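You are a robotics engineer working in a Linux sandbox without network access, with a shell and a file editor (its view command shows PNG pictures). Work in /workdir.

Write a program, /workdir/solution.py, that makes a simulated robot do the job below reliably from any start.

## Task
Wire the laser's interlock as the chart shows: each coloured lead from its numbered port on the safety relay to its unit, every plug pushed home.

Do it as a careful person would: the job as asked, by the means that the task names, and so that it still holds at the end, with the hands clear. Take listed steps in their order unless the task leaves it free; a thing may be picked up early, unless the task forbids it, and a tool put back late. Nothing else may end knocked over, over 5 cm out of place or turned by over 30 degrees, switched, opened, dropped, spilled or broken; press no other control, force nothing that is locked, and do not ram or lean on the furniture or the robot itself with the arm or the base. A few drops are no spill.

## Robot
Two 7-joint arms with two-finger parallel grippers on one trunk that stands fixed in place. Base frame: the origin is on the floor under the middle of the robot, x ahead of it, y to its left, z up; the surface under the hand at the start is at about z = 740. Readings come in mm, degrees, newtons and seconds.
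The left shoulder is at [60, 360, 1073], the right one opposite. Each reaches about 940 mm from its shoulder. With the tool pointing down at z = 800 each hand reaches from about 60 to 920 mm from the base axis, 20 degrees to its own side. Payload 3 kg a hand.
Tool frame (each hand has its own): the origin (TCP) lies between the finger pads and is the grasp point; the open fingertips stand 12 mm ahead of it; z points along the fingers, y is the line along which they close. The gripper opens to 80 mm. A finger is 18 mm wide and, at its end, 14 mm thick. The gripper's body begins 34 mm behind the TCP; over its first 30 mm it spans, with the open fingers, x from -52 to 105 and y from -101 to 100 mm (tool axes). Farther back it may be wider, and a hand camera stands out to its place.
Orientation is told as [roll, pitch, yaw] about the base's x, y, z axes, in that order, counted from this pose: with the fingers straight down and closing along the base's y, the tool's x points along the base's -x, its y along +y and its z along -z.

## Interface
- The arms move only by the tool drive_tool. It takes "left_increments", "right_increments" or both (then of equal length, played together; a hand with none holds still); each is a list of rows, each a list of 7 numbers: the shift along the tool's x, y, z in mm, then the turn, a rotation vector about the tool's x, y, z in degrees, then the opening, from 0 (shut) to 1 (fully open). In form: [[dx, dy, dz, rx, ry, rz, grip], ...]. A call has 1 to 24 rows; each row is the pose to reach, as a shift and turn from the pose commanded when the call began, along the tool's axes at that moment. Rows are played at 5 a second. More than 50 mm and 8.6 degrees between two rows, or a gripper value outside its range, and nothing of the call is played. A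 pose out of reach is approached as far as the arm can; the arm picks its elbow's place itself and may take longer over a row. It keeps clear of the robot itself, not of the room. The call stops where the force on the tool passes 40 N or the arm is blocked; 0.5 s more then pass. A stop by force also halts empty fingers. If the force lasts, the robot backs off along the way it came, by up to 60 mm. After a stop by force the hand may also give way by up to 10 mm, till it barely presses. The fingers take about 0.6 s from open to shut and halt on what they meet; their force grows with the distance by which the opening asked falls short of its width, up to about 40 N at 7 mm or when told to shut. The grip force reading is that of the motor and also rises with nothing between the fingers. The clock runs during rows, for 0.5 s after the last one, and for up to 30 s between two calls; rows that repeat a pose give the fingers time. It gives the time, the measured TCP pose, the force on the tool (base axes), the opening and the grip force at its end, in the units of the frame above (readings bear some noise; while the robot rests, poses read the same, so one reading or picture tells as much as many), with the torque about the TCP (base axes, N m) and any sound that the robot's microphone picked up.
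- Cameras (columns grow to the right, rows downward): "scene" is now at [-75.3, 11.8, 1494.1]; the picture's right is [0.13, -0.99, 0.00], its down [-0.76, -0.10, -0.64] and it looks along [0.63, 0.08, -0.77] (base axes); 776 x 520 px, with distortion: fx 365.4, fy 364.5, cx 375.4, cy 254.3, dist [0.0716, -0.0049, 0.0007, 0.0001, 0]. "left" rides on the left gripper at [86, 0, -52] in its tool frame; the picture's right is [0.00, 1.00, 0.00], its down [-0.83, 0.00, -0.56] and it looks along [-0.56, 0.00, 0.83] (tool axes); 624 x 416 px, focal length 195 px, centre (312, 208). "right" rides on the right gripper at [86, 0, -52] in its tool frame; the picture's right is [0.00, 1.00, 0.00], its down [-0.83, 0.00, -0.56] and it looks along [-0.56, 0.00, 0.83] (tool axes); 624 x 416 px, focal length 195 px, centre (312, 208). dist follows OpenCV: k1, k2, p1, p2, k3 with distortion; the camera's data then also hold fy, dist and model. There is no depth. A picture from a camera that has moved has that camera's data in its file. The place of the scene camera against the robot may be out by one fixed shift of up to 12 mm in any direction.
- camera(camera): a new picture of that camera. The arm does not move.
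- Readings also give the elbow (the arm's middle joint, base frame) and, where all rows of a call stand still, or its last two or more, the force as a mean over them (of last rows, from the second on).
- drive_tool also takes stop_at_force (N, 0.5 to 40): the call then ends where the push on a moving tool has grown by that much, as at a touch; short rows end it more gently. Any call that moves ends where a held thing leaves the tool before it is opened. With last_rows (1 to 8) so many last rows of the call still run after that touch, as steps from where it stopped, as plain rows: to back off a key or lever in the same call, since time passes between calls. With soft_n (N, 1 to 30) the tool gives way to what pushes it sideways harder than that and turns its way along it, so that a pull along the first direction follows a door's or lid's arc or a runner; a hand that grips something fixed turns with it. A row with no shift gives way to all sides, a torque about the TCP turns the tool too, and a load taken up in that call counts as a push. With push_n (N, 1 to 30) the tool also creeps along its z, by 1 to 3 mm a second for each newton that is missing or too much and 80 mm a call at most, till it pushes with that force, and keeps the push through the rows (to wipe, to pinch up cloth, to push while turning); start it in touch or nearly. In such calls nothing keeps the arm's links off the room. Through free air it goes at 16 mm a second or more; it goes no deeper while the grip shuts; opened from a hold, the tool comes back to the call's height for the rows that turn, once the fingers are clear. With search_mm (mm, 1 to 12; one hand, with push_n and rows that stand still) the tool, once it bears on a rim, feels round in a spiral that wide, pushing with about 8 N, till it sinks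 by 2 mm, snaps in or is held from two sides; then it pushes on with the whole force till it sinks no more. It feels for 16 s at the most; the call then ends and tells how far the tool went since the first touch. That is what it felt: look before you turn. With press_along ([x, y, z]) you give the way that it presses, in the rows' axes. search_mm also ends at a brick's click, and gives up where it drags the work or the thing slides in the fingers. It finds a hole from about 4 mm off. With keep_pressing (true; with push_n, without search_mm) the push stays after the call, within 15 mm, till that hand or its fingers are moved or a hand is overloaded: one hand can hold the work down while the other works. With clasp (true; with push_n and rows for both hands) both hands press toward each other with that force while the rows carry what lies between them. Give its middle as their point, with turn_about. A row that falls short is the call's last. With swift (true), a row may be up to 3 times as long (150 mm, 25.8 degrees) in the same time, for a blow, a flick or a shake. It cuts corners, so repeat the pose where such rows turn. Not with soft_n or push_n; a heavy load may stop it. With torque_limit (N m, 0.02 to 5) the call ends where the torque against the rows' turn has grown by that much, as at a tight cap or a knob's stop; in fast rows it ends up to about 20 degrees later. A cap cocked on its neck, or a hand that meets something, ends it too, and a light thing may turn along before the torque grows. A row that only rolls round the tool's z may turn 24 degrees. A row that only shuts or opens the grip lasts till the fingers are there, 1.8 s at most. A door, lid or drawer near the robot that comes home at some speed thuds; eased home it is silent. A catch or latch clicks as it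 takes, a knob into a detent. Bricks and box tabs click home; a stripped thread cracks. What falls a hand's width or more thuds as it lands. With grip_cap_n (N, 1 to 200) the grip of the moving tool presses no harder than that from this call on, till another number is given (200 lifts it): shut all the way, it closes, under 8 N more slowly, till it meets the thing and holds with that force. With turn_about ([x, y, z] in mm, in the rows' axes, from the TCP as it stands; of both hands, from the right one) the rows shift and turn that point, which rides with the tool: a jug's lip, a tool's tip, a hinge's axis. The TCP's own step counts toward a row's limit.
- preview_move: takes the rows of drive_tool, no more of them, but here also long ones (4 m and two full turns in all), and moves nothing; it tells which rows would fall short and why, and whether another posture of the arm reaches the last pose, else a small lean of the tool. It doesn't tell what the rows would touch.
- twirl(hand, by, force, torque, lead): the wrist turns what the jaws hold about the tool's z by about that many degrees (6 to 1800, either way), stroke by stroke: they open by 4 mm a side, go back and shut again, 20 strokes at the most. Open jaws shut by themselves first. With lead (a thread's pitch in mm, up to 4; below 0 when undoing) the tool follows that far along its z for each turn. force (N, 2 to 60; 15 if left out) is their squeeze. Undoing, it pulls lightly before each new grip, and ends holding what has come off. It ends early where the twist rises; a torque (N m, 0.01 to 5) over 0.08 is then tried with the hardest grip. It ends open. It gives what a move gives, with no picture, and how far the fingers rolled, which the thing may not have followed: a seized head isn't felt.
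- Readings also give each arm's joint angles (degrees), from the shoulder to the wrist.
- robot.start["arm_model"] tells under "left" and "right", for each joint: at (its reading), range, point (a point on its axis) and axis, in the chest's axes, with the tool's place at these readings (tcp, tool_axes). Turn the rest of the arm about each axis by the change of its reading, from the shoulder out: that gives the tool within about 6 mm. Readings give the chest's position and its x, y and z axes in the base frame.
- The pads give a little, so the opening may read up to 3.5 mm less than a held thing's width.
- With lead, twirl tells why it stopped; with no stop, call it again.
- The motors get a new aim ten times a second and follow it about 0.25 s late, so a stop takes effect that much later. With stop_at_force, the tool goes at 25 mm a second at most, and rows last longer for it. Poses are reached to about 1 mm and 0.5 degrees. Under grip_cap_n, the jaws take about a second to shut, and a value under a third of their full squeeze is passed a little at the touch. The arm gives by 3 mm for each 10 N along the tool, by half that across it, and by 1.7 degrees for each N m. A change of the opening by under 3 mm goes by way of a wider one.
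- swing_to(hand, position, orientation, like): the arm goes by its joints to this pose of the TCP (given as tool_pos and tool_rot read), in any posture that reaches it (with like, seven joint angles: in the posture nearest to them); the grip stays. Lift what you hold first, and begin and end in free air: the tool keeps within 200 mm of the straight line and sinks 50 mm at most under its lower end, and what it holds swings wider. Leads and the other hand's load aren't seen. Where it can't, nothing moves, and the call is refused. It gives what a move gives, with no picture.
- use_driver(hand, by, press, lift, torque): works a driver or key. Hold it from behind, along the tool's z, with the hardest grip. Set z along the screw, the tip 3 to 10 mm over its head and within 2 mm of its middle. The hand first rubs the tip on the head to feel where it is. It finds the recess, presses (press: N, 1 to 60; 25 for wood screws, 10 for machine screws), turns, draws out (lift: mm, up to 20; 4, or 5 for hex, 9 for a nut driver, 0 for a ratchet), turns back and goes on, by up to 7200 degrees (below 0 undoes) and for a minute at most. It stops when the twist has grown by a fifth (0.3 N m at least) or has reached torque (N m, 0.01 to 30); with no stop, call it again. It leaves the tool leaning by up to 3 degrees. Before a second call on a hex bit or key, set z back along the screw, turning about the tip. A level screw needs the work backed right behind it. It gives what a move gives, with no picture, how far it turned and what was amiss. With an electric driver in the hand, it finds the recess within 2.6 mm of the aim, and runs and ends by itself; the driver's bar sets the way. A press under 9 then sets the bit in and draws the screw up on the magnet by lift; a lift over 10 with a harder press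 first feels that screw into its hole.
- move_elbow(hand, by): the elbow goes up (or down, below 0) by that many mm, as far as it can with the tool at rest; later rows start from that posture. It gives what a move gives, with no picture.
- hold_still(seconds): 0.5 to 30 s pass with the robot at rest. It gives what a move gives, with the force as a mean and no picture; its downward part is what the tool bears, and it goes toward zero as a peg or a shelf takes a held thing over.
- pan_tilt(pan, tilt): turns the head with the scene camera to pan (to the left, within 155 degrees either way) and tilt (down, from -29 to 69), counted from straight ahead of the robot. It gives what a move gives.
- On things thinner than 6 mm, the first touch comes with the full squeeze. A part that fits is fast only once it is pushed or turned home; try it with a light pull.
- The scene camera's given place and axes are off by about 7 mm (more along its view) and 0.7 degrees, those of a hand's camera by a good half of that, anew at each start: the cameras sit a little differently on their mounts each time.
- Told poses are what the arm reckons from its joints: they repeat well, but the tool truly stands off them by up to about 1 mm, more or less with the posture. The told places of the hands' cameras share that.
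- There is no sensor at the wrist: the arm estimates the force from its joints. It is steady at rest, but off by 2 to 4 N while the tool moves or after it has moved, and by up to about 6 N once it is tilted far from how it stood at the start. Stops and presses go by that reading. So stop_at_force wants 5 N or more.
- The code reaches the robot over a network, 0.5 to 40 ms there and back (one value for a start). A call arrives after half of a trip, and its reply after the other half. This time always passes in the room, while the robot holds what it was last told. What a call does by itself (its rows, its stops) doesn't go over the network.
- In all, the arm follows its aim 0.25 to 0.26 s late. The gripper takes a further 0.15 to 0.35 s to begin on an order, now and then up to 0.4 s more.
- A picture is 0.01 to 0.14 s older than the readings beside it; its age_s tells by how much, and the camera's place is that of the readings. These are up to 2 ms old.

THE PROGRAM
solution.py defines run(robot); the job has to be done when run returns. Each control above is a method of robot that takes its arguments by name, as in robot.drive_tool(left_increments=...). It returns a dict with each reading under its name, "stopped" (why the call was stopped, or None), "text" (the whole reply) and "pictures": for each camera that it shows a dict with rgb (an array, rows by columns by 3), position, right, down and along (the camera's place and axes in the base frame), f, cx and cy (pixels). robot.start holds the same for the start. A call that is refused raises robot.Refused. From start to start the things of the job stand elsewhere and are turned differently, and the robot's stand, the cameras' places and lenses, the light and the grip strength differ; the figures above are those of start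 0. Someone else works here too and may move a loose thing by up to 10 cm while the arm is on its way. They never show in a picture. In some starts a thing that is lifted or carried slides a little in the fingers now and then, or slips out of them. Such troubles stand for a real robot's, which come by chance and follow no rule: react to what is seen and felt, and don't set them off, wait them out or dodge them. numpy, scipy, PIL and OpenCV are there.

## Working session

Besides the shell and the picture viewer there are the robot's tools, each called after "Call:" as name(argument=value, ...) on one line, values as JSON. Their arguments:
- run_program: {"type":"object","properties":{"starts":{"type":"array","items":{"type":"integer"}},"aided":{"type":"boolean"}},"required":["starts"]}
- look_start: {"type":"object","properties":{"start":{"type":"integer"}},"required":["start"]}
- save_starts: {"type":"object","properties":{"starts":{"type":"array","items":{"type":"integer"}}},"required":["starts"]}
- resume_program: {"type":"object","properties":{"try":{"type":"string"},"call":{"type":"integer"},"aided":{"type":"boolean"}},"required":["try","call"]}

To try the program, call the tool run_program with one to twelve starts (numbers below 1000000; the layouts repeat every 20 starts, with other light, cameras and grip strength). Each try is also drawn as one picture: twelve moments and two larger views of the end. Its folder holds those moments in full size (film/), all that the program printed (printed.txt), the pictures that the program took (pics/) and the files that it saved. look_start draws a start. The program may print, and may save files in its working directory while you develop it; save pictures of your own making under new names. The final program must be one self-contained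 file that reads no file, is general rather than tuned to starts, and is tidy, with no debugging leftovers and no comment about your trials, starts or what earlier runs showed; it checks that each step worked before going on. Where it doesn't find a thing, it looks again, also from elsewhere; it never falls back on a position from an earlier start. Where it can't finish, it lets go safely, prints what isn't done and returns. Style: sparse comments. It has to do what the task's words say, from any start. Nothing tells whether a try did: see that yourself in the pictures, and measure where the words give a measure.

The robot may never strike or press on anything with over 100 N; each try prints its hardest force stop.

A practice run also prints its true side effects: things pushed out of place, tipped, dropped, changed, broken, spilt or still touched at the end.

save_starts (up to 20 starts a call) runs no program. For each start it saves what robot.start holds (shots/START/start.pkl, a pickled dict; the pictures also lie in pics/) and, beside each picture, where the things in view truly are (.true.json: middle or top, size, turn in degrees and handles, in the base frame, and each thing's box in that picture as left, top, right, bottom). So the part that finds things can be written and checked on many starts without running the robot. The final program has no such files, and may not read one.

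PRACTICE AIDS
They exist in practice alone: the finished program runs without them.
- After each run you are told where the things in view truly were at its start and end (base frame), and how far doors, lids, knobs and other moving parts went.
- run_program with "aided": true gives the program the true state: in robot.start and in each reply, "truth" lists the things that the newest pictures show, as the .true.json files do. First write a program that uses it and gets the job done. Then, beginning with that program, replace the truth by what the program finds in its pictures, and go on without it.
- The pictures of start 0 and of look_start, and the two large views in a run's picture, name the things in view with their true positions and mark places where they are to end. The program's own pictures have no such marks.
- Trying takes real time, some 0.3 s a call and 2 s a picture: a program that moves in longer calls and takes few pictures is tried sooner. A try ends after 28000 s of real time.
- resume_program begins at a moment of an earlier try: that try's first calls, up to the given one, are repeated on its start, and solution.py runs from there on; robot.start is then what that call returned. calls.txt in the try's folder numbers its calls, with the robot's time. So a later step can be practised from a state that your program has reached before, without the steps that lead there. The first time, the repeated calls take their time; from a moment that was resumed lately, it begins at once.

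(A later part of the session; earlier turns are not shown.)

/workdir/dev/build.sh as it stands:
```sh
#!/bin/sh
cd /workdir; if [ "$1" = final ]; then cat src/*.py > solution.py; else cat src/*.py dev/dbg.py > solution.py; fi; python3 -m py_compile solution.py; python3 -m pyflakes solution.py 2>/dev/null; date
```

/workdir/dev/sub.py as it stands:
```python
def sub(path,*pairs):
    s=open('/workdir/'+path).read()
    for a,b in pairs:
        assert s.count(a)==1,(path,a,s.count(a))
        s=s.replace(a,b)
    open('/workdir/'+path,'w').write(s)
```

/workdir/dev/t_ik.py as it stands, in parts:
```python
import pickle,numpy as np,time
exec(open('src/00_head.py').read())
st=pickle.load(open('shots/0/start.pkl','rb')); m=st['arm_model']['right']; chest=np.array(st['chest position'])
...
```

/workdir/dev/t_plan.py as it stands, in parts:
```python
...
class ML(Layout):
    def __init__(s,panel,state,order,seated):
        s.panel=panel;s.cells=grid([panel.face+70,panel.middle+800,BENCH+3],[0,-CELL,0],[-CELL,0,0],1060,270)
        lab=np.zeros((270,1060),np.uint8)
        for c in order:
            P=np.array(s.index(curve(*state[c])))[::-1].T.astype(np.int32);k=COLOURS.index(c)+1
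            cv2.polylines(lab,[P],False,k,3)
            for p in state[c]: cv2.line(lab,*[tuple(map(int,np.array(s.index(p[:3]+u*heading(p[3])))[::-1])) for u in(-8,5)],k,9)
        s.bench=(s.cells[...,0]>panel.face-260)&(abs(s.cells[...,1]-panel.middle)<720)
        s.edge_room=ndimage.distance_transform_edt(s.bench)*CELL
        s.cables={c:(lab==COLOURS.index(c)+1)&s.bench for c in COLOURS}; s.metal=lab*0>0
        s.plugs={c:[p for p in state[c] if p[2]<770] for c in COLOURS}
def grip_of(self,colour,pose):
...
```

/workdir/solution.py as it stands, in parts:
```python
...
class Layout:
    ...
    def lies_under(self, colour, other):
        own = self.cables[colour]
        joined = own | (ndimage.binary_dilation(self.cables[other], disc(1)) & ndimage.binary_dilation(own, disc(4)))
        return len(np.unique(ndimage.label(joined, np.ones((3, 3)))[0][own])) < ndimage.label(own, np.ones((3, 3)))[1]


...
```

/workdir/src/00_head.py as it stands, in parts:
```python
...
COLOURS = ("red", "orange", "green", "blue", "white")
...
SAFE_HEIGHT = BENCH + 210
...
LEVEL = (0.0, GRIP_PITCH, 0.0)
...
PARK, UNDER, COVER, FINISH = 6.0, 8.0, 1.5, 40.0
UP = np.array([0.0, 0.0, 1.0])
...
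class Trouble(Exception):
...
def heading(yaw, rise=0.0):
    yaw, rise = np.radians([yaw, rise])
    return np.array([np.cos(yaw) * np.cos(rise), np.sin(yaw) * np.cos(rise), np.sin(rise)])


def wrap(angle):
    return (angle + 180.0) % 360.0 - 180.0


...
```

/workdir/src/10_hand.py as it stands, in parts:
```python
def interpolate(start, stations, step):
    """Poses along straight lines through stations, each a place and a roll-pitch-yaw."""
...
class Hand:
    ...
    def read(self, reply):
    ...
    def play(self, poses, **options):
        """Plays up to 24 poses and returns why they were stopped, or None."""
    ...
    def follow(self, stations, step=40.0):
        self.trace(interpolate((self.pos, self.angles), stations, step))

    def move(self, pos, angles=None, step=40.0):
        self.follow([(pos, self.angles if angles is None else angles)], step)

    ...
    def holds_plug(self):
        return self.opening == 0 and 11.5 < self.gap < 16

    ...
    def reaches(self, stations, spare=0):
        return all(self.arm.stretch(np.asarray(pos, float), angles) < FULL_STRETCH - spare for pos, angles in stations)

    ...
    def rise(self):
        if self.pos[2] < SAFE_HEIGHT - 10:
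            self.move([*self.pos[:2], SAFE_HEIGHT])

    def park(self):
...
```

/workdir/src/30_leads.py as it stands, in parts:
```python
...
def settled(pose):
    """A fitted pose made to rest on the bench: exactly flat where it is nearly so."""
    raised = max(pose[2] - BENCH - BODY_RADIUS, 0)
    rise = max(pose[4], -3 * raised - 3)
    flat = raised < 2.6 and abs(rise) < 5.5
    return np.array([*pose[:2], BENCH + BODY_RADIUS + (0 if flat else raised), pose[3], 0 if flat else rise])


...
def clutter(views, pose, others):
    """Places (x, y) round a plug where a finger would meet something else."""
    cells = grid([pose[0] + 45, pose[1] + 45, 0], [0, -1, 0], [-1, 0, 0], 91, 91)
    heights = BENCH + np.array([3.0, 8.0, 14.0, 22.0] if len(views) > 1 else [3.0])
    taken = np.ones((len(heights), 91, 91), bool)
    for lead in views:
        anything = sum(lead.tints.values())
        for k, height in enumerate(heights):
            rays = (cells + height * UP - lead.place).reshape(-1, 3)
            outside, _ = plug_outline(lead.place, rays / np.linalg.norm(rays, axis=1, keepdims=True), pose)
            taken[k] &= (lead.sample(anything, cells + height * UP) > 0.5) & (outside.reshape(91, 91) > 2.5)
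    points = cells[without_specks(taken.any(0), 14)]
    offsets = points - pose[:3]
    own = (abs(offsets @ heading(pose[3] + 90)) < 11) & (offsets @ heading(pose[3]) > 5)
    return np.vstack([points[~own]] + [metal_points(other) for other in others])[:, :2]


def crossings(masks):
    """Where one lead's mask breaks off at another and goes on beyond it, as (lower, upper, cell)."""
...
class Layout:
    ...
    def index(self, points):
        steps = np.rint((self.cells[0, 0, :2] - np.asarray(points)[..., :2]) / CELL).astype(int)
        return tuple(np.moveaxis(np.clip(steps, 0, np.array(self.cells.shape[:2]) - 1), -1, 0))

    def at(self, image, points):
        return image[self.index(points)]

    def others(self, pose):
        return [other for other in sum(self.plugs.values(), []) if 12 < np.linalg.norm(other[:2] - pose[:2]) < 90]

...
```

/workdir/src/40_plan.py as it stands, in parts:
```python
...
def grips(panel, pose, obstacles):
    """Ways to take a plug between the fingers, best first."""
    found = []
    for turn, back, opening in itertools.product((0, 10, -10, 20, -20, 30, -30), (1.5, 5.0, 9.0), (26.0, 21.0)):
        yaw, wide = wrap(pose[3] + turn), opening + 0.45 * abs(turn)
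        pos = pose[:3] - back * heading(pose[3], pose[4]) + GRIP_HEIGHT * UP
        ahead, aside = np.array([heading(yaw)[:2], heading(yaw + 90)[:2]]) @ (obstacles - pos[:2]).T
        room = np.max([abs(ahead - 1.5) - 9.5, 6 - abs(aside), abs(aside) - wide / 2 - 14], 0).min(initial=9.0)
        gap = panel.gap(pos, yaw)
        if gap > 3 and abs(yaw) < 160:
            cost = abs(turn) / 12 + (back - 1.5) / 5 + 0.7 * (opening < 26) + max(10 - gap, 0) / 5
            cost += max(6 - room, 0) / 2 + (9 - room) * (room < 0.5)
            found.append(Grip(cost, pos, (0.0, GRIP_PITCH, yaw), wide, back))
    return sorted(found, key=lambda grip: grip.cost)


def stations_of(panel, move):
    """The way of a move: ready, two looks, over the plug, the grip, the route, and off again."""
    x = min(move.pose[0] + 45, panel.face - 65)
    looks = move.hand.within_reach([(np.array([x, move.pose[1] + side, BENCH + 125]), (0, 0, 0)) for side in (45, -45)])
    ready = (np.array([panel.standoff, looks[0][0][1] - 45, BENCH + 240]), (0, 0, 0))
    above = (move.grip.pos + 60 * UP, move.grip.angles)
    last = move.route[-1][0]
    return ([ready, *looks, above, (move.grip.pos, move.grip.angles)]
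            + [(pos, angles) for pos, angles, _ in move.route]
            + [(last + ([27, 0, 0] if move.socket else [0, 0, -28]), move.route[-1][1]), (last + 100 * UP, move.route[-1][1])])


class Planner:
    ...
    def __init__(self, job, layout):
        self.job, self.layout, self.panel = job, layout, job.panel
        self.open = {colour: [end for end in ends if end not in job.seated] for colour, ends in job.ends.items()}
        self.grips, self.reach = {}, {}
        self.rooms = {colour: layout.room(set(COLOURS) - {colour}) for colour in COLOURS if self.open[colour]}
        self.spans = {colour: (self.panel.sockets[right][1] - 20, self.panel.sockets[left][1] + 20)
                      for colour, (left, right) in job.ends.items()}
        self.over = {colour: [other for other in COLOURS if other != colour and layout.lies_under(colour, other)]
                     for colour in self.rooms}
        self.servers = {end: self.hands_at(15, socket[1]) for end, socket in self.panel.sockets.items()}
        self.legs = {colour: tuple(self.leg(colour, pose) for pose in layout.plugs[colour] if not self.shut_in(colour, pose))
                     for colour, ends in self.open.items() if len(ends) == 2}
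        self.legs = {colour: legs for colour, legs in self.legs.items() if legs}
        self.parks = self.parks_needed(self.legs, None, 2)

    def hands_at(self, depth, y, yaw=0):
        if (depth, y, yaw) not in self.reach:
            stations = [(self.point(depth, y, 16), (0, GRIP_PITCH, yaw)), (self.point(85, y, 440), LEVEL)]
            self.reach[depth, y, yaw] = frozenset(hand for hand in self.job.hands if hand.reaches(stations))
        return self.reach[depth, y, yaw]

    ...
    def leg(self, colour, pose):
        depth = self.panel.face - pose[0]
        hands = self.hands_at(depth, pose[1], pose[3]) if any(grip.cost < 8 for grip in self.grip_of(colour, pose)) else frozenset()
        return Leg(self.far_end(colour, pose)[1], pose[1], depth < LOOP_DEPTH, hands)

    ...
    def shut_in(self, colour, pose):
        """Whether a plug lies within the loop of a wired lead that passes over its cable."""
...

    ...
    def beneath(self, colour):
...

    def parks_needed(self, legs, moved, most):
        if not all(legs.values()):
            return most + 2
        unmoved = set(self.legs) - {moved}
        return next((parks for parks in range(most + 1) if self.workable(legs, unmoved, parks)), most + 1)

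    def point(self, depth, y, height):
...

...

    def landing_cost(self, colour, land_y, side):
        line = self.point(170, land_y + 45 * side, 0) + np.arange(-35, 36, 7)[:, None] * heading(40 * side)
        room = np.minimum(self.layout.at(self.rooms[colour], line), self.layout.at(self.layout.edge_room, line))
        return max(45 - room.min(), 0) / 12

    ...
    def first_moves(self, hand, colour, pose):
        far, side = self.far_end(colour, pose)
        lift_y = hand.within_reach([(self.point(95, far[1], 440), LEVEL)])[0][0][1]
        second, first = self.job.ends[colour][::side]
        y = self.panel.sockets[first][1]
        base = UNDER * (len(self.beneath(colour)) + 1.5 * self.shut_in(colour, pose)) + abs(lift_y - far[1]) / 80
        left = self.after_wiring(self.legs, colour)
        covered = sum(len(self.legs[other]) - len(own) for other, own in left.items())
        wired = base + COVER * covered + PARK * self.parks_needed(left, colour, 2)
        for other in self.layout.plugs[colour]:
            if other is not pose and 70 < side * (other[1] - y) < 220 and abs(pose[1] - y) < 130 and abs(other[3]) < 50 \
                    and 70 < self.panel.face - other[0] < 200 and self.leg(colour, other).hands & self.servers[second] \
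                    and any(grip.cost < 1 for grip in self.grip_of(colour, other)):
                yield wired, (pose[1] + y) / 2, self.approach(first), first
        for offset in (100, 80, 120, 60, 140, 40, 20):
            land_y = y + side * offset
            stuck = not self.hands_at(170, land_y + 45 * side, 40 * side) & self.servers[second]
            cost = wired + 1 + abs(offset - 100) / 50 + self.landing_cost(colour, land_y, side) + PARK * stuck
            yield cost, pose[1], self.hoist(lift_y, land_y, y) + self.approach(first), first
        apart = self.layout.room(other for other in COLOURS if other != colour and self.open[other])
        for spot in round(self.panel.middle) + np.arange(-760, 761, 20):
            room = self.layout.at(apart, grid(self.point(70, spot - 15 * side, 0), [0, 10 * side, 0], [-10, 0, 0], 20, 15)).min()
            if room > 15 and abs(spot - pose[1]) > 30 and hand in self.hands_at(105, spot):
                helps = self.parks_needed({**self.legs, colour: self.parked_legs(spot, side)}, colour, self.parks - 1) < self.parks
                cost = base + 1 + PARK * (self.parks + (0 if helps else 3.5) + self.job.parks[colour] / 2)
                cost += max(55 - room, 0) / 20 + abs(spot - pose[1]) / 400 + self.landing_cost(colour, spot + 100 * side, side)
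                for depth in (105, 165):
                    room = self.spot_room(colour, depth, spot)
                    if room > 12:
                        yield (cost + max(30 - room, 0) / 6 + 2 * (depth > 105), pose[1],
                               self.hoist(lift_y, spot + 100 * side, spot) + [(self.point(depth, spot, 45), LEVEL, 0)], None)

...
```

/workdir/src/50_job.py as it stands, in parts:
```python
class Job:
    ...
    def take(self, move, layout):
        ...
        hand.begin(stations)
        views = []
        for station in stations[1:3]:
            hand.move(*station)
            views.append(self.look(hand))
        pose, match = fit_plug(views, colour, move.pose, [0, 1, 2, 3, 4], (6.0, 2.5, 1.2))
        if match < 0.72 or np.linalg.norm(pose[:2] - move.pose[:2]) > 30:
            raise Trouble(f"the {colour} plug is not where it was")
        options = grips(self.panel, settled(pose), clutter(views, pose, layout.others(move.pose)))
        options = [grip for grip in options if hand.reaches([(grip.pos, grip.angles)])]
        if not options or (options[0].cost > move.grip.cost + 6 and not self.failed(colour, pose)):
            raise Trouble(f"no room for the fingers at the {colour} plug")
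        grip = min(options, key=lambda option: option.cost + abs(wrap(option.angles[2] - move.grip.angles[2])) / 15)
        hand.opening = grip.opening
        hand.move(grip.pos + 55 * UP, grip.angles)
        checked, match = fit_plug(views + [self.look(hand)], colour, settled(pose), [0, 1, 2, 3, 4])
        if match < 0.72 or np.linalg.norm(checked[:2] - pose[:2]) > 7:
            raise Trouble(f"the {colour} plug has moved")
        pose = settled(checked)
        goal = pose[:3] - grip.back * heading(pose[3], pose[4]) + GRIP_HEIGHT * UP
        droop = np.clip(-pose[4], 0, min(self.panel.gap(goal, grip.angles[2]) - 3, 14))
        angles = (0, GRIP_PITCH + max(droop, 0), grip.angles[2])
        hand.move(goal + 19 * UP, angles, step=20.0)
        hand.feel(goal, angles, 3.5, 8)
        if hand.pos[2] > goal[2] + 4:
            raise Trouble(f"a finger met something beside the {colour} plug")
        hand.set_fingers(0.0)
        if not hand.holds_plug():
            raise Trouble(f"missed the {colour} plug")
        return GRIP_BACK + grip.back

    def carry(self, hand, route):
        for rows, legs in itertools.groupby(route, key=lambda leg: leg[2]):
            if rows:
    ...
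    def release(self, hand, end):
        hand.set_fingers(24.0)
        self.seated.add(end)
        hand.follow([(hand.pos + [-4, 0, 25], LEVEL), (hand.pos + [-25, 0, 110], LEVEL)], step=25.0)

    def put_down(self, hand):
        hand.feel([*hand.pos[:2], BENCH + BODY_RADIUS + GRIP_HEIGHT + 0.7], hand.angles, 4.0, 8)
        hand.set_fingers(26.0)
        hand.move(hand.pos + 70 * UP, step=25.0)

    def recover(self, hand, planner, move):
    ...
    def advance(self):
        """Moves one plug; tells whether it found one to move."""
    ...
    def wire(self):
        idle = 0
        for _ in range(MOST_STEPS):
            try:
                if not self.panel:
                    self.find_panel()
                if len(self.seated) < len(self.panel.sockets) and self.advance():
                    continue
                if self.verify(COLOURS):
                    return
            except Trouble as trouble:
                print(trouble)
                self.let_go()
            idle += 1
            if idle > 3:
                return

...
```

```bash
cd /workdir; python3 - <<'E'
exec(open('dev/sub.py').read())
sub('src/40_plan.py',
('''        self.over = {colour: [other for other in COLOURS if other != colour and layout.lies_under(colour, other)]
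                     for colour in self.rooms}
''','''        self.over = {colour: {upper for lower, upper, _ in layout.crossings if lower == colour} for colour in self.rooms}
'''),
('''                if leg.hands & self.hands_at(105, y) & self.hands_at(85, y + 100 * leg.side) \\
''','''                if leg.hands & self.hands_at(105, y) & self.hands_at(85, y + 100 * leg.side) \\
                        and self.lands(y + 100 * leg.side, leg.side) and self.lands(y, 0) \\
'''),
('''    def parks_needed(self''','''    def burden(self, colour, pose):
        """The risk that lifting a plug takes along the leads that lie on its cable; it is worst close to the plug."""
        cost = 0.0
        for other in self.over[colour]:
            apart = min(np.linalg.norm(place - pose[:3]) for *pair, place in self.layout.crossings if pair == [colour, other])
            cost += 1 + (150 / max(apart, 70)) ** 2 if self.open[other] else (55 / max(apart, 40)) ** 2
        return UNDER * (cost + 1.5 * self.shut_in(colour, pose))

    def parks_needed(self'''),
('''    def landing_cost(self''','''    def lands(self, land_y, side):
        return self.layout.at(self.layout.edge_room, self.point(140, land_y + 100 * side, 0)) > 0

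    def landing_cost(self'''),
('''        base = UNDER * (len(self.beneath(colour)) + 1.5 * self.shut_in(colour, pose)) + abs(lift_y - far[1]) / 80
''','''        base = self.burden(colour, pose) + abs(lift_y - far[1]) / 80
'''),
('''            if room > 15 and abs(spot - pose[1]) > 30 and hand in self.hands_at(105, spot):
''','''            if room > 15 and abs(spot - pose[1]) > 30 and hand in self.hands_at(105, spot) and self.lands(spot + 100 * side, side):
'''),
('''            + [(last + ([27, 0, 0] if move.socket else [0, 0, -28]), move.route[-1][1]), (last + 100 * UP, move.route[-1][1])])''',
'''            + [(last + ([27, 0, 0] if move.socket else [0, 0, -28]), LEVEL), ([last[0] - 25, last[1], SAFE_HEIGHT], LEVEL)])'''))
sub('src/10_hand.py',
('''            self.move([*self.pos[:2], SAFE_HEIGHT])
''','''            self.play(interpolate((self.pos, self.angles), [([*self.pos[:2], SAFE_HEIGHT], self.angles)], 40.0))
        if self.pos[2] < SAFE_HEIGHT - 70:
            raise Trouble(f"the {self.side} hand could not be raised")

    def withdraw(self, length):
        """Backs off along the fingers, so that they carry no cable up."""
        self.move(self.pos - length * self.rot[:, 2], step=25.0)
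'''))
sub('src/50_job.py',
('''        options = grips(self.panel, settled(pose), clutter(views, pose, layout.others(move.pose)))
        options = [grip for grip in options if hand.reaches([(grip.pos, grip.angles)])]
''','''        obstacles = clutter(views, pose, layout.others(move.pose))
        options = [grip for grip in grips(self.panel, settled(pose), obstacles) if hand.reaches([(grip.pos, grip.angles)])]
'''),
('''        if not hand.holds_plug():
            raise Trouble(f"missed the {colour} plug")
''','''        if not hand.holds_plug():
            raise Trouble(f"missed the {colour} plug")
        ahead, aside = along_and_across(obstacles - pose[:2], pose[3])
        if np.any((abs(ahead - 26) < 18) & (abs(aside) < 17)):
            hand.move(hand.pos + 4 * UP - 30 * heading(pose[3]), step=10.0)  # out from under a cable that crosses the pin
'''),
('''        hand.follow([(hand.pos + [-4, 0, 25], LEVEL), (hand.pos + [-25, 0, 110], LEVEL)], step=25.0)
''','''        hand.withdraw(120)
'''),
('''        hand.move(hand.pos + 70 * UP, step=25.0)
''','''        hand.withdraw(80)
'''),
('''                if len(self.seated) < len(self.panel.sockets) and self.advance():
                    continue
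''','''                if len(self.seated) < len(self.panel.sockets) and self.advance():
                    idle = 0
                    continue
'''))
sub('src/40_plan.py',('''        ahead, aside = np.array([heading(yaw)[:2], heading(yaw + 90)[:2]]) @ (obstacles - pos[:2]).T
''','''        ahead, aside = along_and_across(obstacles - pos[:2], yaw)
'''))
sub('src/00_head.py',('''def wrap(angle):''','''def along_and_across(offsets, yaw):
    return offsets[..., :2] @ heading(yaw)[:2], offsets[..., :2] @ heading(yaw + 90)[:2]


def wrap(angle):'''))
sub('src/30_leads.py',('''    offsets = points - pose[:3]
    own = (abs(offsets @ heading(pose[3] + 90)) < 11) & (offsets @ heading(pose[3]) > 5)
''','''    ahead, aside = along_and_across(points - pose[:3], pose[3])
    own = (abs(aside) < 11) & (ahead > 5)
'''))
sub('dev/t_plan.py',
('''        s.bench=(s.cells[...,0]>panel.face-260)&(abs(s.cells[...,1]-panel.middle)<720)
''','''        yy=s.cells[...,1]-panel.sockets[3][1]; s.bench=(s.cells[...,0]>panel.face-283)&(yy<649)&(yy>-740)
'''),
('''; s.metal=lab*0>0
''','''
        s.crossings=[(lo,up,s.cells[c]) for lo,up,c in crossings({c:lab==COLOURS.index(c)+1 for c in COLOURS})]
'''))
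E
time python3 dev/t_plan.py
```

```text
0 645 145 Rb^(-507) Lg^1 Lg-DO Lo^3 Lo-BE Lr-ST Rr-2 Lw^KE Lw-4 Rb^SH Rb-5 6s
1 745 145 Lg^(433) Lr^ST Lr-2 Rb^SH Rb-5 Lg^DO Lg-1 Lo^3 Lo-BE Rw^4!3 Lw-KE 3s
2 595 145 Lr-2 Lr-ST Rg^(-527) Rb^SH Rb-5 Rg^DO Rg-1 Lo^3 Lo-BE Rw^4 Lw-KE 7s
3 695 95 Lr^(513) Rw^4 Lw-KE Rg^(-387) Lr^2 Lr-ST Rb^SH Rb-5 Rg^1 Lg-DO Lo^BE Ro-3 5s
4 745 -5 Rg^(-667) Rb^5 Rb-SH Lr-ST Lr-2 Rg^DO Rg-1 Lo^3 Ro-BE Rw^4 Rw-KE 3s
5 695 -5 Lo^(193) Lg^(433) Lr^ST Lr-2 Rb^SH Rb-5 Lg^1 Lg-DO Rw^4 Rw-KE Lo^3 Ro-BE 4s
6 695 45 Lg^(353) Lb^5 Rb-SH Lg^DO Rg-1 Lo^3 Lo-BE Lr^ST Lr-2 Rw^4 Rw-KE 4s
7 795 145 Lo^(253) Lr-ST Lr-2 Rg^(-427) Lw^KE Lw-4 Rb^SH Rb-5 Rg^DO Lg-1 Lo^3 Ro-BE 3s
8 695 45 Lr-ST Lr-2 Lb^(153) Rg^1 Lg-DO Rb^5 Rb-SH Lo^3 Lo-BE Rw^4 Rw-KE 3s
9 745 -5 Rg^(-447) Rw^KE Lw-4 Rb^SH Rb-5 Rg^1 Lg-DO Lo^3 Ro-BE Lr^ST!17 Lr-2 5s
10 695 95 Lg^(433) Lr^ST Lr-2 Rb^SH Rb-5 Lg^DO Rg-1 Lo^3 Lo-BE Rw^4 Lw-KE 3s
11 695 45 Lr-ST Lr-2 Rw^KE Lw-4 Lo^(453) Rb^(-387) Rb-SH Rb-5 Lg^DO Rg-1 Lo^3 Lo-BE 4s
12 645 145 Rg^(-527) Lb^5 Lb-SH Lr-ST Rr-2 Rg^DO Rg-1 Lo^3 Lo-BE Lw^KE Lw-4 4s
13 645 95 Lb^(513) Lg^1 Lg-DO Lo^3 Lo-BE Lr^ST Lr-2 Lb^5 Lb-SH Rw^4 Lw-KE 4s
14 645 145 Rg^(-427) Lr^ST Lr-2 Lw^KE Lw-4 Rb^SH Rb-5 Rg^1 Lg-DO Lo^3 Lo-BE 4s
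15 695 145 Rg^(-427) Lr^ST Lr-2 Lw^KE Lw-4 Rb^SH Rb-5 Rg^DO Rg-1 Lo^3 Lo-BE 5s
16 795 95 Rw^(-267) Lr-ST Lr-2 Rb^SH Rb-5 Lg-DO Lg-1 Lo^3 Ro-BE Rw^4 Lw-KE 3s
17 645 195 Rg^(-647) Lr^ST Lr-2 Rw^4 Lw-KE Lb^SH Rb-5 Rg^DO Lg-1 Lo^3 Lo-BE 4s
18 695 95 Lo^(193) Lg^(433) Lr^ST Lr-2 Rb^SH Rb-5 Lg^DO Rg-1 Lo^3 Lo-BE Rw^4 Lw-KE 3s
19 645 145 Rg^(-527) Lr^2 Lr-ST!3 Lb^SH Rb-5 Rg^DO Rg-1 Lo^3 Lo-BE Lw^4 Lw-KE!3 5s
real	1m22.339s
user	1m21.855s
sys	0m0.263s
```

```bash
cd /workdir; dev/build.sh
```

```text
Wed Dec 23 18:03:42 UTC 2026
```

Call:
run_program(starts=[21,26,22,24,30,36,39,29], aided=true)

```text
start 21: the program ran to its end; ended at 774 s after 489 calls; force stops 0; side effects: none; picture: runs/014_start21/film.png
truly, at the start (base frame, mm): green lead middle [512.0, -9.0, 744.0]; green plug middle [635.0, -20.0, 748.0], turned -122.0 degrees; green plug middle [581.0, -118.0, 747.0], turned -123.0 degrees; red lead middle [529.0, 112.0, 746.0]; red plug middle [573.0, 224.0, 747.0], turned -56.0 degrees; red plug middle [676.0, 115.0, 747.0], turned -70.0 degrees; orange lead middle [520.0, 394.0, 743.0]; orange plug middle [603.0, 492.0, 747.0], turned -68.0 degrees; orange plug middle [648.0, 380.0, 747.0], turned -68.0 degrees; white lead middle [627.0, -273.0, 743.0]; white plug middle [712.0, -176.0, 747.0], turned -69.0 degrees; white plug middle [754.0, -289.0, 747.0], turned -69.0 degrees; blue lead middle [532.0, 106.0, 744.0]; blue plug middle [657.0, 162.0, 747.0], turned -89.0 degrees; blue plug middle [633.0, 46.0, 747.0], turned -89.0 degrees
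truly, at the end (base frame, mm): green lead middle [633.0, 92.0, 765.0]; green plug middle [730.0, -25.0, 780.0], turned 90.0 degrees; green plug middle [729.0, 219.0, 780.0], turned -78.0 degrees; red lead middle [631.0, 296.0, 758.0]; red plug middle [729.0, 410.0, 780.0], turned -90.0 degrees; red plug middle [729.0, 182.0, 780.0], turned -90.0 degrees; orange lead middle [638.0, 14.0, 763.0]; orange plug middle [729.0, 145.0, 780.0], turned -90.0 degrees; orange plug middle [730.0, -120.0, 780.0], turned -90.0 degrees; white lead middle [627.0, 212.0, 759.0]; white plug middle [729.0, 315.0, 780.0], turned -90.0 degrees; white plug middle [729.0, 108.0, 780.0], turned -90.0 degrees; blue lead middle [647.0, -73.0, 760.0]; blue plug middle [729.0, 71.0, 780.0], turned -90.0 degrees; blue plug middle [730.0, -215.0, 780.0], turned -90.0 degrees
the white plug sits badly in the fingers
All leads are wired as the chart shows.

start 26: the program ran to its end; ended at 719 s after 448 calls; force stops 0; side effects: none; picture: runs/014_start26/film.png
truly, at the start (base frame, mm): green lead middle [421.0, -53.0, 742.0]; green plug middle [541.0, -9.0, 747.0], turned -98.0 degrees; green plug middle [525.0, -128.0, 747.0], turned -98.0 degrees; red lead middle [523.0, 169.0, 743.0]; red plug middle [636.0, 229.0, 747.0], turned -90.0 degrees; red plug middle [636.0, 109.0, 747.0], turned -90.0 degrees; orange lead middle [477.0, 269.0, 745.0]; orange plug middle [603.0, 298.0, 747.0], turned -104.0 degrees; orange plug middle [571.0, 181.0, 747.0], turned -106.0 degrees; white lead middle [454.0, -372.0, 743.0]; white plug middle [549.0, -287.0, 747.0], turned -76.0 degrees; white plug middle [578.0, -403.0, 747.0], turned -76.0 degrees; blue lead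 middle [507.0, -8.0, 744.0]; blue plug middle [617.0, 58.0, 747.0], turned -87.0 degrees; blue plug middle [623.0, -62.0, 747.0], turned -87.0 degrees
truly, at the end (base frame, mm): green lead middle [584.0, -3.0, 757.0]; green plug middle [679.0, 119.0, 780.0], turned -90.0 degrees; green plug middle [679.0, -125.0, 780.0], turned -90.0 degrees; red lead middle [581.0, 195.0, 759.0]; red plug middle [679.0, 310.0, 779.0], turned -90.0 degrees; red plug middle [679.0, 82.0, 780.0], turned -90.0 degrees; orange lead middle [588.0, -88.0, 759.0]; orange plug middle [679.0, 45.0, 780.0], turned -89.0 degrees; orange plug middle [679.0, -220.0, 779.0], turned -90.0 degrees; white lead middle [576.0, 111.0, 761.0]; white plug middle [679.0, 215.0, 780.0], turned -90.0 degrees; white plug middle [679.0, 8.0, 780.0], turned -90.0 degrees; blue lead middle [595.0, -172.0, 763.0]; blue plug middle [679.0, -29.0, 779.0], turned -90.0 degrees; blue plug middle [680.0, -315.0, 780.0], turned -90.0 degrees
All leads are wired as the chart shows.

start 22: the program ran to its end; ended at 666 s after 431 calls; force stops 0; side effects: none; picture: runs/014_start22/film.png
truly, at the start (base frame, mm): green lead middle [334.0, 28.0, 744.0]; green plug middle [454.0, 73.0, 747.0], turned -97.0 degrees; green plug middle [439.0, -45.0, 747.0], turned -97.0 degrees; red lead middle [409.0, 237.0, 743.0]; red plug middle [510.0, 316.0, 747.0], turned -80.0 degrees; red plug middle [531.0, 198.0, 747.0], turned -80.0 degrees; orange lead middle [430.0, 504.0, 743.0]; orange plug middle [558.0, 504.0, 747.0], turned -118.0 degrees; orange plug middle [502.0, 398.0, 747.0], turned -118.0 degrees; white lead middle [332.0, -272.0, 743.0]; white plug middle [427.0, -186.0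, 747.0], turned -76.0 degrees; white plug middle [457.0, -302.0, 747.0], turned -76.0 degrees; blue lead middle [403.0, 89.0, 743.0]; blue plug middle [514.0, 154.0, 747.0], turned -88.0 degrees; blue plug middle [519.0, 34.0, 747.0], turned -88.0 degrees
truly, at the end (base frame, mm): green lead middle [484.0, 99.0, 759.0]; green plug middle [579.0, 219.0, 780.0], turned -90.0 degrees; green plug middle [579.0, -25.0, 780.0], turned -90.0 degrees; red lead middle [481.0, 296.0, 759.0]; red plug middle [579.0, 410.0, 780.0], turned -90.0 degrees; red plug middle [579.0, 182.0, 780.0], turned -90.0 degrees; orange lead middle [488.0, 13.0, 761.0]; orange plug middle [579.0, 145.0, 780.0], turned -90.0 degrees; orange plug middle [579.0, -120.0, 780.0], turned -90.0 degrees; white lead middle [477.0, 211.0, 760.0]; white plug middle [579.0, 315.0, 780.0], turned -90.0 degrees; white plug middle [579.0, 108.0, 780.0], turned -90.0 degrees; blue lead middle [498.0, -72.0, 758.0]; blue plug middle [579.0, 71.0, 780.0], turned -90.0 degrees; blue plug middle [579.0, -215.0, 780.0], turned -90.0 degrees
All leads are wired as the chart shows.

start 24: the program ran to its end; ended at 682 s after 439 calls; force stops 0; side effects: none; picture: runs/014_start24/film.png
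truly, at the start (base frame, mm): green lead middle [524.0, -184.0, 744.0]; green plug middle [590.0, -73.0, 748.0], turned -58.0 degrees; green plug middle [652.0, -177.0, 747.0], turned -59.0 degrees; red lead middle [566.0, 148.0, 743.0]; red plug middle [690.0, 182.0, 747.0], turned -102.0 degrees; red plug middle [664.0, 65.0, 747.0], turned -102.0 degrees; orange lead middle [510.0, 288.0, 743.0]; orange plug middle [625.0, 344.0, 747.0], turned -92.0 degrees; orange plug middle [621.0, 224.0, 747.0], turned -92.0 degrees; white lead middle [536.0, -360.0, 743.0]; white plug middle [655.0, -311.0, 747.0], turned -96.0 degrees; white plug middle [643.0, -431.0, 747.0], turned -96.0 degrees; blue lead middle [572.0, -61.0, 743.0]; blue plug middle [676.0, 13.0, 747.0], turned -83.0 degrees; blue plug middle [692.0, -106.0, 747.0], turned -83.0 degrees
truly, at the end (base frame, mm): green lead middle [634.0, -53.0, 758.0]; green plug middle [729.0, 69.0, 780.0], turned -90.0 degrees; green plug middle [730.0, -175.0, 780.0], turned -90.0 degrees; red lead middle [631.0, 145.0, 758.0]; red plug middle [729.0, 260.0, 780.0], turned -90.0 degrees; red plug middle [729.0, 32.0, 780.0], turned -90.0 degrees; orange lead middle [638.0, -136.0, 763.0]; orange plug middle [729.0, -5.0, 780.0], turned -90.0 degrees; orange plug middle [730.0, -270.0, 780.0], turned -90.0 degrees; white lead middle [627.0, 59.0, 759.0]; white plug middle [729.0, 165.0, 780.0], turned -90.0 degrees; white plug middle [729.0, -42.0, 780.0], turned -90.0 degrees; blue lead middle [647.0, -222.0, 761.0]; blue plug middle [730.0, -79.0, 780.0], turned -90.0 degrees; blue plug middle [730.0, -365.0, 780.0], turned -90.0 degrees
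All leads are wired as the chart shows.

start 30: the program ran to its end; ended at 734 s after 461 calls; force stops 0; side effects: none; picture: runs/014_start30/film.png
truly, at the start (base frame, mm): green lead middle [487.0, 49.0, 745.0]; green plug middle [624.0, 28.0, 747.0], turned -121.0 degrees; green plug middle [539.0, -49.0, 747.0], turned -115.0 degrees; red lead middle [511.0, 207.0, 743.0]; red plug middle [625.0, 266.0, 747.0], turned -90.0 degrees; red plug middle [624.0, 146.0, 747.0], turned -90.0 degrees; orange lead middle [483.0, 402.0, 743.0]; orange plug middle [602.0, 450.0, 747.0], turned -96.0 degrees; orange plug middle [589.0, 330.0, 747.0], turned -96.0 degrees; white lead middle [524.0, -288.0, 743.0]; white plug middle [640.0, -232.0, 747.0], turned -92.0 degrees; white plug middle [635.0, -352.0, 747.0], turned -92.0 degrees; blue lead middle [511.0, 50.0, 743.0]; blue plug middle [627.0, 111.0, 747.0], turned -91.0 degrees; blue plug middle [621.0, -10.0, 747.0], turned -89.0 degrees
truly, at the end (base frame, mm): green lead middle [583.0, 43.0, 762.0]; green plug middle [679.0, -75.0, 779.0], turned 90.0 degrees; green plug middle [679.0, 169.0, 780.0], turned 91.0 degrees; red lead middle [581.0, 245.0, 759.0]; red plug middle [679.0, 360.0, 780.0], turned -90.0 degrees; red plug middle [679.0, 132.0, 780.0], turned -90.0 degrees; orange lead middle [588.0, -37.0, 762.0]; orange plug middle [679.0, 95.0, 780.0], turned -90.0 degrees; orange plug middle [679.0, -170.0, 780.0], turned -90.0 degrees; white lead middle [576.0, 158.0, 762.0]; white plug middle [679.0, 265.0, 780.0], turned -90.0 degrees; white plug middle [679.0, 58.0, 780.0], turned -90.0 degrees; blue lead middle [596.0, -122.0, 762.0]; blue plug middle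 [679.0, 21.0, 780.0], turned -90.0 degrees; blue plug middle [679.0, -265.0, 780.0], turned -90.0 degrees
no room for the fingers at the orange plug
All leads are wired as the chart shows.

start 36: the program ran to its end; ended at 792 s after 496 calls; force stops 3, the hardest at 56 N; side effects: none; picture: runs/014_start36/film.png
truly, at the start (base frame, mm): green lead middle [519.0, -24.0, 742.0]; green plug middle [627.0, 45.0, 747.0], turned -85.0 degrees; green plug middle [637.0, -74.0, 747.0], turned -85.0 degrees; red lead middle [584.0, 220.0, 744.0]; red plug middle [698.0, 279.0, 747.0], turned -90.0 degrees; red plug middle [696.0, 158.0, 747.0], turned -91.0 degrees; orange lead middle [551.0, 409.0, 743.0]; orange plug middle [674.0, 445.0, 747.0], turned -102.0 degrees; orange plug middle [650.0, 327.0, 747.0], turned -102.0 degrees; white lead middle [615.0, -184.0, 743.0]; white plug middle [732.0, -132.0, 747.0], turned -94.0 degrees; white plug middle [723.0, -252.0, 747.0], turned -94.0 degrees; blue lead middle [623.0, 135.0, 743.0]; blue plug middle [729.0, 207.0, 747.0], turned -84.0 degrees; blue plug middle [741.0, 88.0, 747.0], turned -84.0 degrees
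truly, at the end (base frame, mm): green lead middle [684.0, 46.0, 759.0]; green plug middle [779.0, 169.0, 780.0], turned -90.0 degrees; green plug middle [779.0, -75.0, 780.0], turned -90.0 degrees; red lead middle [681.0, 244.0, 759.0]; red plug middle [779.0, 360.0, 780.0], turned -90.0 degrees; red plug middle [779.0, 132.0, 780.0], turned -90.0 degrees; orange lead middle [689.0, -37.0, 761.0]; orange plug middle [779.0, 95.0, 780.0], turned -90.0 degrees; orange plug middle [779.0, -170.0, 780.0], turned -90.0 degrees; white lead middle [701.0, 195.0, 798.0]; white plug middle [776.0, 58.0, 779.0], turned -81.0 degrees; white plug middle [779.0, 265.0, 780.0], turned -90.0 degrees; blue lead middle [695.0, -122.0, 764.0]; blue plug middle [779.0, 21.0, 780.0], turned -90.0 degrees; blue plug middle [779.0, -265.0, 780.0], turned -90.0 degrees
the left hand did not get through: stopped in row 3 (left hand): the force on the tool passed its limit at 45 N (the readings are from after the stop); the commanded pose is now the measured one
All leads are wired as the chart shows.

start 39: the program ran to its end; ended at 718 s after 445 calls; force stops 0; side effects: none; picture: runs/014_start39/film.png
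truly, at the start (base frame, mm): green lead middle [447.0, -49.0, 743.0]; green plug middle [562.0, 8.0, 747.0], turned -92.0 degrees; green plug middle [558.0, -112.0, 747.0], turned -92.0 degrees; red lead middle [431.0, 94.0, 745.0]; red plug middle [496.0, 205.0, 747.0], turned -55.0 degrees; red plug middle [556.0, 109.0, 747.0], turned -57.0 degrees; orange lead middle [368.0, 474.0, 742.0]; orange plug middle [496.0, 465.0, 747.0], turned -122.0 degrees; orange plug middle [433.0, 364.0, 747.0], turned -122.0 degrees; white lead middle [418.0, -205.0, 743.0]; white plug middle [546.0, -204.0, 747.0], turned -118.0 degrees; white plug middle [491.0, -310.0, 747.0], turned -118.0 degrees; blue lead middle [446.0, 135.0, 744.0]; blue plug middle [567.0, 173.0, 747.0], turned -100.0 degrees; blue plug middle [547.0, 55.0, 748.0], turned -103.0 degrees; wiring chart middle [914.0, 233.0, 873.0], turned -100.0 degrees
truly, at the end (base frame, mm): green lead middle [534.0, 98.0, 758.0]; green plug middle [629.0, 219.0, 780.0], turned -90.0 degrees; green plug middle [629.0, -25.0, 780.0], turned -91.0 degrees; red lead middle [531.0, 295.0, 758.0]; red plug middle [629.0, 410.0, 779.0], turned -90.0 degrees; red plug middle [629.0, 182.0, 780.0], turned -90.0 degrees; orange lead middle [540.0, 12.0, 757.0]; orange plug middle [629.0, 145.0, 780.0], turned -90.0 degrees; orange plug middle [629.0, -120.0, 780.0], turned -90.0 degrees; white lead middle [527.0, 210.0, 758.0]; white plug middle [629.0, 315.0, 779.0], turned -90.0 degrees; white plug middle [629.0, 108.0, 780.0], turned -90.0 degrees; blue lead middle [547.0, -72.0, 758.0]; blue plug middle [629.0, 71.0, 780.0], turned -90.0 degrees; blue plug middle [629.0, -215.0, 780.0], turned -90.0 degrees
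All leads are wired as the chart shows.

start 29: the program ran to its end; ended at 708 s after 440 calls; force stops 0; side effects: none; picture: runs/014_start29/film.png
truly, at the start (base frame, mm): green lead middle [505.0, -135.0, 743.0]; green plug middle [614.0, -86.0, 747.0], turned -98.0 degrees; green plug middle [621.0, -195.0, 747.0], turned -90.0 degrees; red lead middle [539.0, 146.0, 743.0]; red plug middle [665.0, 185.0, 747.0], turned -101.0 degrees; red plug middle [636.0, 67.0, 747.0], turned -99.0 degrees; orange lead middle [544.0, 156.0, 745.0]; orange plug middle [626.0, 246.0, 747.0], turned -73.0 degrees; orange plug middle [677.0, 137.0, 747.0], turned -73.0 degrees; white lead middle [493.0, -306.0, 743.0]; white plug middle [606.0, -247.0, 747.0], turned -91.0 degrees; white plug middle [605.0, -367.0, 747.0], turned -91.0 degrees; blue lead middle [567.0, -114.0, 744.0]; blue plug middle [655.0, -21.0, 747.0], turned -71.0 degrees; blue plug middle [694.0, -134.0, 747.0], turned -71.0 degrees
truly, at the end (base frame, mm): green lead middle [634.0, -54.0, 757.0]; green plug middle [729.0, 69.0, 780.0], turned -90.0 degrees; green plug middle [729.0, -175.0, 780.0], turned -90.0 degrees; red lead middle [630.0, 145.0, 759.0]; red plug middle [729.0, 260.0, 780.0], turned -89.0 degrees; red plug middle [729.0, 32.0, 780.0], turned -91.0 degrees; orange lead middle [638.0, -138.0, 761.0]; orange plug middle [729.0, -5.0, 780.0], turned -89.0 degrees; orange plug middle [729.0, -270.0, 780.0], turned -90.0 degrees; white lead middle [626.0, 61.0, 762.0]; white plug middle [729.0, 165.0, 780.0], turned -91.0 degrees; white plug middle [729.0, -42.0, 780.0], turned -89.0 degrees; blue lead middle [645.0, -222.0, 765.0]; blue plug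 middle [729.0, -79.0, 780.0], turned -90.0 degrees; blue plug middle [729.0, -365.0, 780.0], turned -90.0 degrees
All leads are wired as the chart shows.
```

```bash
cd /workdir; cut -c1-250 runs/014_start36/dbg.txt | tail -62
```

```text
419  664    play r {} [ -29.9 -359.1   49.1] F [ 0.1 -0.6  0.1] gap 24.3 ['stops so far: 3, the hardest at 56 N']
420  666    play r {} [ -78.5 -360.5  158.7] F [ 1.1 -0.8  0.2] gap 24.3 ['stops so far: 3, the hardest at 56 N']
421  667    play r {} [ -78.3 -361.   209.2] F [ 0.7 -0.6 -1.1] gap 24.3 ['stops so far: 3, the hardest at 56 N']
422  670    OFF [-2.7  2.2 -0.9] [-0.  -0.4 -0.1] F [ 0.9 -0.7 -1.1] [-44.2 -22.5   8.6 145.3   4.2  56.6 -38.5]
422  670    play r {} [-397.  -691.8  309.1] F [ 0.9 -0.7 -1.1] gap 24.3 ['stops so far: 3, the hardest at 56 N']
423  673    play l {} [-214.9  170.6  239.4] F [1.2 0.1 0.5] gap 80.0 ['stops so far: 3, the hardest at 56 N']
424  675    play l {} [-20.2 169.8 165.4] F [-0.5  0.6 -0.4] gap 80.0 ['stops so far: 3, the hardest at 56 N']
427  678    play l {} [-20.6 170.2 209.1] F [ 0.   0.1 -0.6] gap 80.0 ['stops so far: 3, the hardest at 56 N']
428  680    play l {} [-214.8  -19.5  240.2] F [ 0.4  0.  -0.2] gap 80.0 ['stops so far: 3, the hardest at 56 N']
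429  682    play l {} [-19.9 -18.1 164.5] F [ 0.4  1.  -0.2] gap 80.0 ['stops so far: 3, the hardest at 56 N']
432  684    play l {} [-19.9 -18.3 210.3] F [ 0.7  0.5 -2. ] gap 80.0 ['stops so far: 3, the hardest at 56 N']
433  687    play l {} [-394.3  -17.5  310.3] F [-0.8 -0.2  0. ] gap 80.0 ['stops so far: 3, the hardest at 56 N']
434  692    swing left [ 400.  600. 1050.] max x 454 (ends 400 400) min z 888
435  695    play r {} [-214.1 -265.3  238.6] F [ 0.6  0.1 -0.1] gap 80.0 ['stops so far: 3, the hardest at 56 N']
436  697    play r {} [ -19.7 -266.3  165.5] F [-0.6 -0.6 -0.4] gap 80.0 ['stops so far: 3, the hardest at 56 N']
438  698 INSPECT {'u2': 0.0, 'p2': 0.4, 'p3': 0.8, 'u3': 0.8, 'p1': -0.0, 'u1': 0.8, 'p5': 0.3, 'u5': 0.2, 'u4': None, 'p4': 2.5}
439  699    play r {} [ -19.7 -265.3  210.4] F [ 0.4 -0.8 -0.2] gap 80.0 ['stops so far: 3, the hardest at 56 N']
440  703    play r {} [-394.6 -693.8  308.6] F [ 0.3 -0.7 -0.4] gap 80.0 ['stops so far: 3, the hardest at 56 N']
441  706    play l {} [-214.2  197.1  239.3] F [0.4 0.  0.1] gap 80.0 ['stops so far: 3, the hardest at 56 N']
442  708    play l {} [-39.5 195.2 164.6] F [-0.4 -0.3  0.5] gap 80.0 ['stops so far: 3, the hardest at 56 N']
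444  710 INSPECT {'u4': None}
445  711    play l {} [-40.2 195.1 209.3] F [ 0.5 -0.5 -0.6] gap 80.0 ['stops so far: 3, the hardest at 56 N']
446  713    play l {} [-214.4  242.2  240.3] F [-0.8  0.3 -0.2] gap 80.0 ['stops so far: 3, the hardest at 56 N']
447  714    play l {} [-105.2  242.8  204. ] F [ 0.3 -0.1  1. ] gap 80.0 ['stops so far: 3, the hardest at 56 N']
450  718    play r {} [-213.5 -337.3  240.4] F [ 0.5 -1.9 -1. ] gap 80.0 ['stops so far: 3, the hardest at 56 N']
451  720    play r {} [-106.9 -337.9  205.2] F [-0.3 -0.6 -0.6] gap 80.0 ['stops so far: 3, the hardest at 56 N']
453  721 SEE {'white': [(-87, 114, 44)]} {'white': {'orange'}} parks 0
453  721 MOVE left white [-87.9 114.8   7.3] 44 -> unit of port 4  grip 0.0 cpu 0.1
454  725    play r {} [-392.1 -694.3  309.7] F [-0.3 -0.5 -0.7] gap 80.0 ['stops so far: 3, the hardest at 56 N']
455  726    play l {} [-215.7  242.2  240.7] F [-0.2  0.  -0.1] gap 80.0 ['stops so far: 3, the hardest at 56 N']
456  728    swing left [579.3 208.9 980. ] max x 583 (ends 578 579) min z 978
457  729    play l {} [-65.  160.2 125.5] F [-0.5 -0.1  0.7] gap 80.0 ['stops so far: 3, the hardest at 56 N']
460  732    play l {} [-65.2  70.3 125.7] F [0.5 0.2 0.7] gap 80.0 ['stops so far: 3, the hardest at 56 N']
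462  733    close [-89.4 114.3   7.3] [43.4  0. ] best 0.0 [  0.  -25.   43.4] 26.0 1.5 truth [(array([ 0.5,  1.2, -0.3]), 44.0, 90)]
463  735    play l {} [-89.8 113.5  70.9] F [ 0.  -0.4  0.4] gap 26.2 ['stops so far: 3, the hardest at 56 N']
466  737    play l {} [-90.2 113.9  35.2] F [ 0.2 -0.3  1.3] gap 26.2 ['stops so far: 3, the hardest at 56 N']
467  739    play l {'stop_at_force': 8} [-90.5 112.8  16.3] F [-0.2 -0.2  0.7] gap 26.2 ['stops so far: 3, the hardest at 56 N']
468  741    play l {} [-90.4 112.8  16.3] F [ 0.1 -0.4  0.4] gap 13.4 ['stops so far: 3, the hardest at 56 N']
469  744    play l {} [-56.6 170.3  49. ] F [-0.5 -1.  -0.9] gap 13.4 ['stops so far: 3, the hardest at 56 N']
471  745    held [-3.6, 0.79] back 35.0 truth (array([ 3.2,  0.6, -9. ]), 1.0, 90)
472  746    play l {} [-46.2 170.3  44.5] F [ 0.7 -1.  -1. ] gap 13.4 ['stops so far: 3, the hardest at 56 N']
473  748    play l {'stop_at_force': 8} [-35.8 170.3  43.6] F [-1.   0.3 -0.9] gap 13.4 ['stops so far: 3, the hardest at 56 N', "stopped in row 8 (left hand): the force on the tool changed by as much as was asked; the commanded pose now lies on the 
474  757    play l {'push_n': 12, 'search_mm': 4} [-21.9 170.7  48.6] F [-1.8 -0.4 -0.3] gap 13.4 ['the left tool went since the first touch: [13.6, 0.5, 4.9]', 'heard: snap', 'stops so far: 3, the hardest at 56 N', 'stopped in row 7 (left hand): it 
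475  759    play l {'push_n': 22} [-20.9 170.5  48.8] F [-21.5   1.2   3.7] gap 13.4 ['stops so far: 3, the hardest at 56 N']
476  761    play l {'push_n': 5} [-20.8 170.6  48.7] F [-5.  -1.3  0. ] gap 13.4 ['stops so far: 3, the hardest at 56 N']
477  763    play l {} [-20.9 170.6  48.6] F [-0.3  0.1 -1.2] gap 24.3 ['stops so far: 3, the hardest at 56 N']
478  765    play l {} [-68.1 170.5 157.6] F [ 0.  -1.3 -1. ] gap 24.3 ['stops so far: 3, the hardest at 56 N']
479  766    play l {} [-68.1 170.  210.1] F [ 0.3 -0.9 -1.5] gap 79.7 ['stops so far: 3, the hardest at 56 N']
480  768    play l {} [-214.9  169.3  241.2] F [-0.1 -0.1 -0.9] gap 79.7 ['stops so far: 3, the hardest at 56 N']
481  769    play l {} [-20.4 171.1 163.9] F [-0.9 -0.2  0.4] gap 79.7 ['stops so far: 3, the hardest at 56 N']
484  772    play l {} [-19.9 170.2 210.4] F [ 0.4 -0.7 -0.5] gap 79.7 ['stops so far: 3, the hardest at 56 N']
485  774    play l {} [-214.6  -18.4  239.6] F [ 0.   0.8 -1.2] gap 79.7 ['stops so far: 3, the hardest at 56 N']
486  775    play l {} [-19.9 -18.3 164.3] F [ 0.   0.6 -0.4] gap 79.7 ['stops so far: 3, the hardest at 56 N']
489  777    play l {} [-20.2 -18.5 209.4] F [ 0.6 -0.1 -0.6] gap 79.7 ['stops so far: 3, the hardest at 56 N']
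490  781    play l {} [-395.4  505.9  310.4] F [-0.3  0.2 -0.3] gap 79.7 ['stops so far: 3, the hardest at 56 N']
491  784    play r {} [-215.2 -264.6  240.2] F [ 0.2 -1.8  0.4] gap 80.0 ['stops so far: 3, the hardest at 56 N']
492  786    play r {} [ -20.1 -265.6  165.6] F [ 1.  -0.3 -0.9] gap 80.0 ['stops so far: 3, the hardest at 56 N']
494  787 INSPECT {'u2': 0.1, 'p2': 0.7, 'p3': 0.8, 'u3': 1.1, 'p1': -0.1, 'u1': 1.0, 'p5': 0.3, 'u5': 0.4, 'u4': -0.7, 'p4': 2.9}
495  789    play r {} [ -20.5 -265.1  208.9] F [ 0.3 -1.  -0.9] gap 80.0 ['stops so far: 3, the hardest at 56 N']
496  792    play r {} [-393.1 -695.5  310.8] F [ 0.6 -0.9 -1. ] gap 80.0 ['stops so far: 3, the hardest at 56 N']
496  792 !! All leads are wired as the chart shows.
496  792 END 10 MB 229
```

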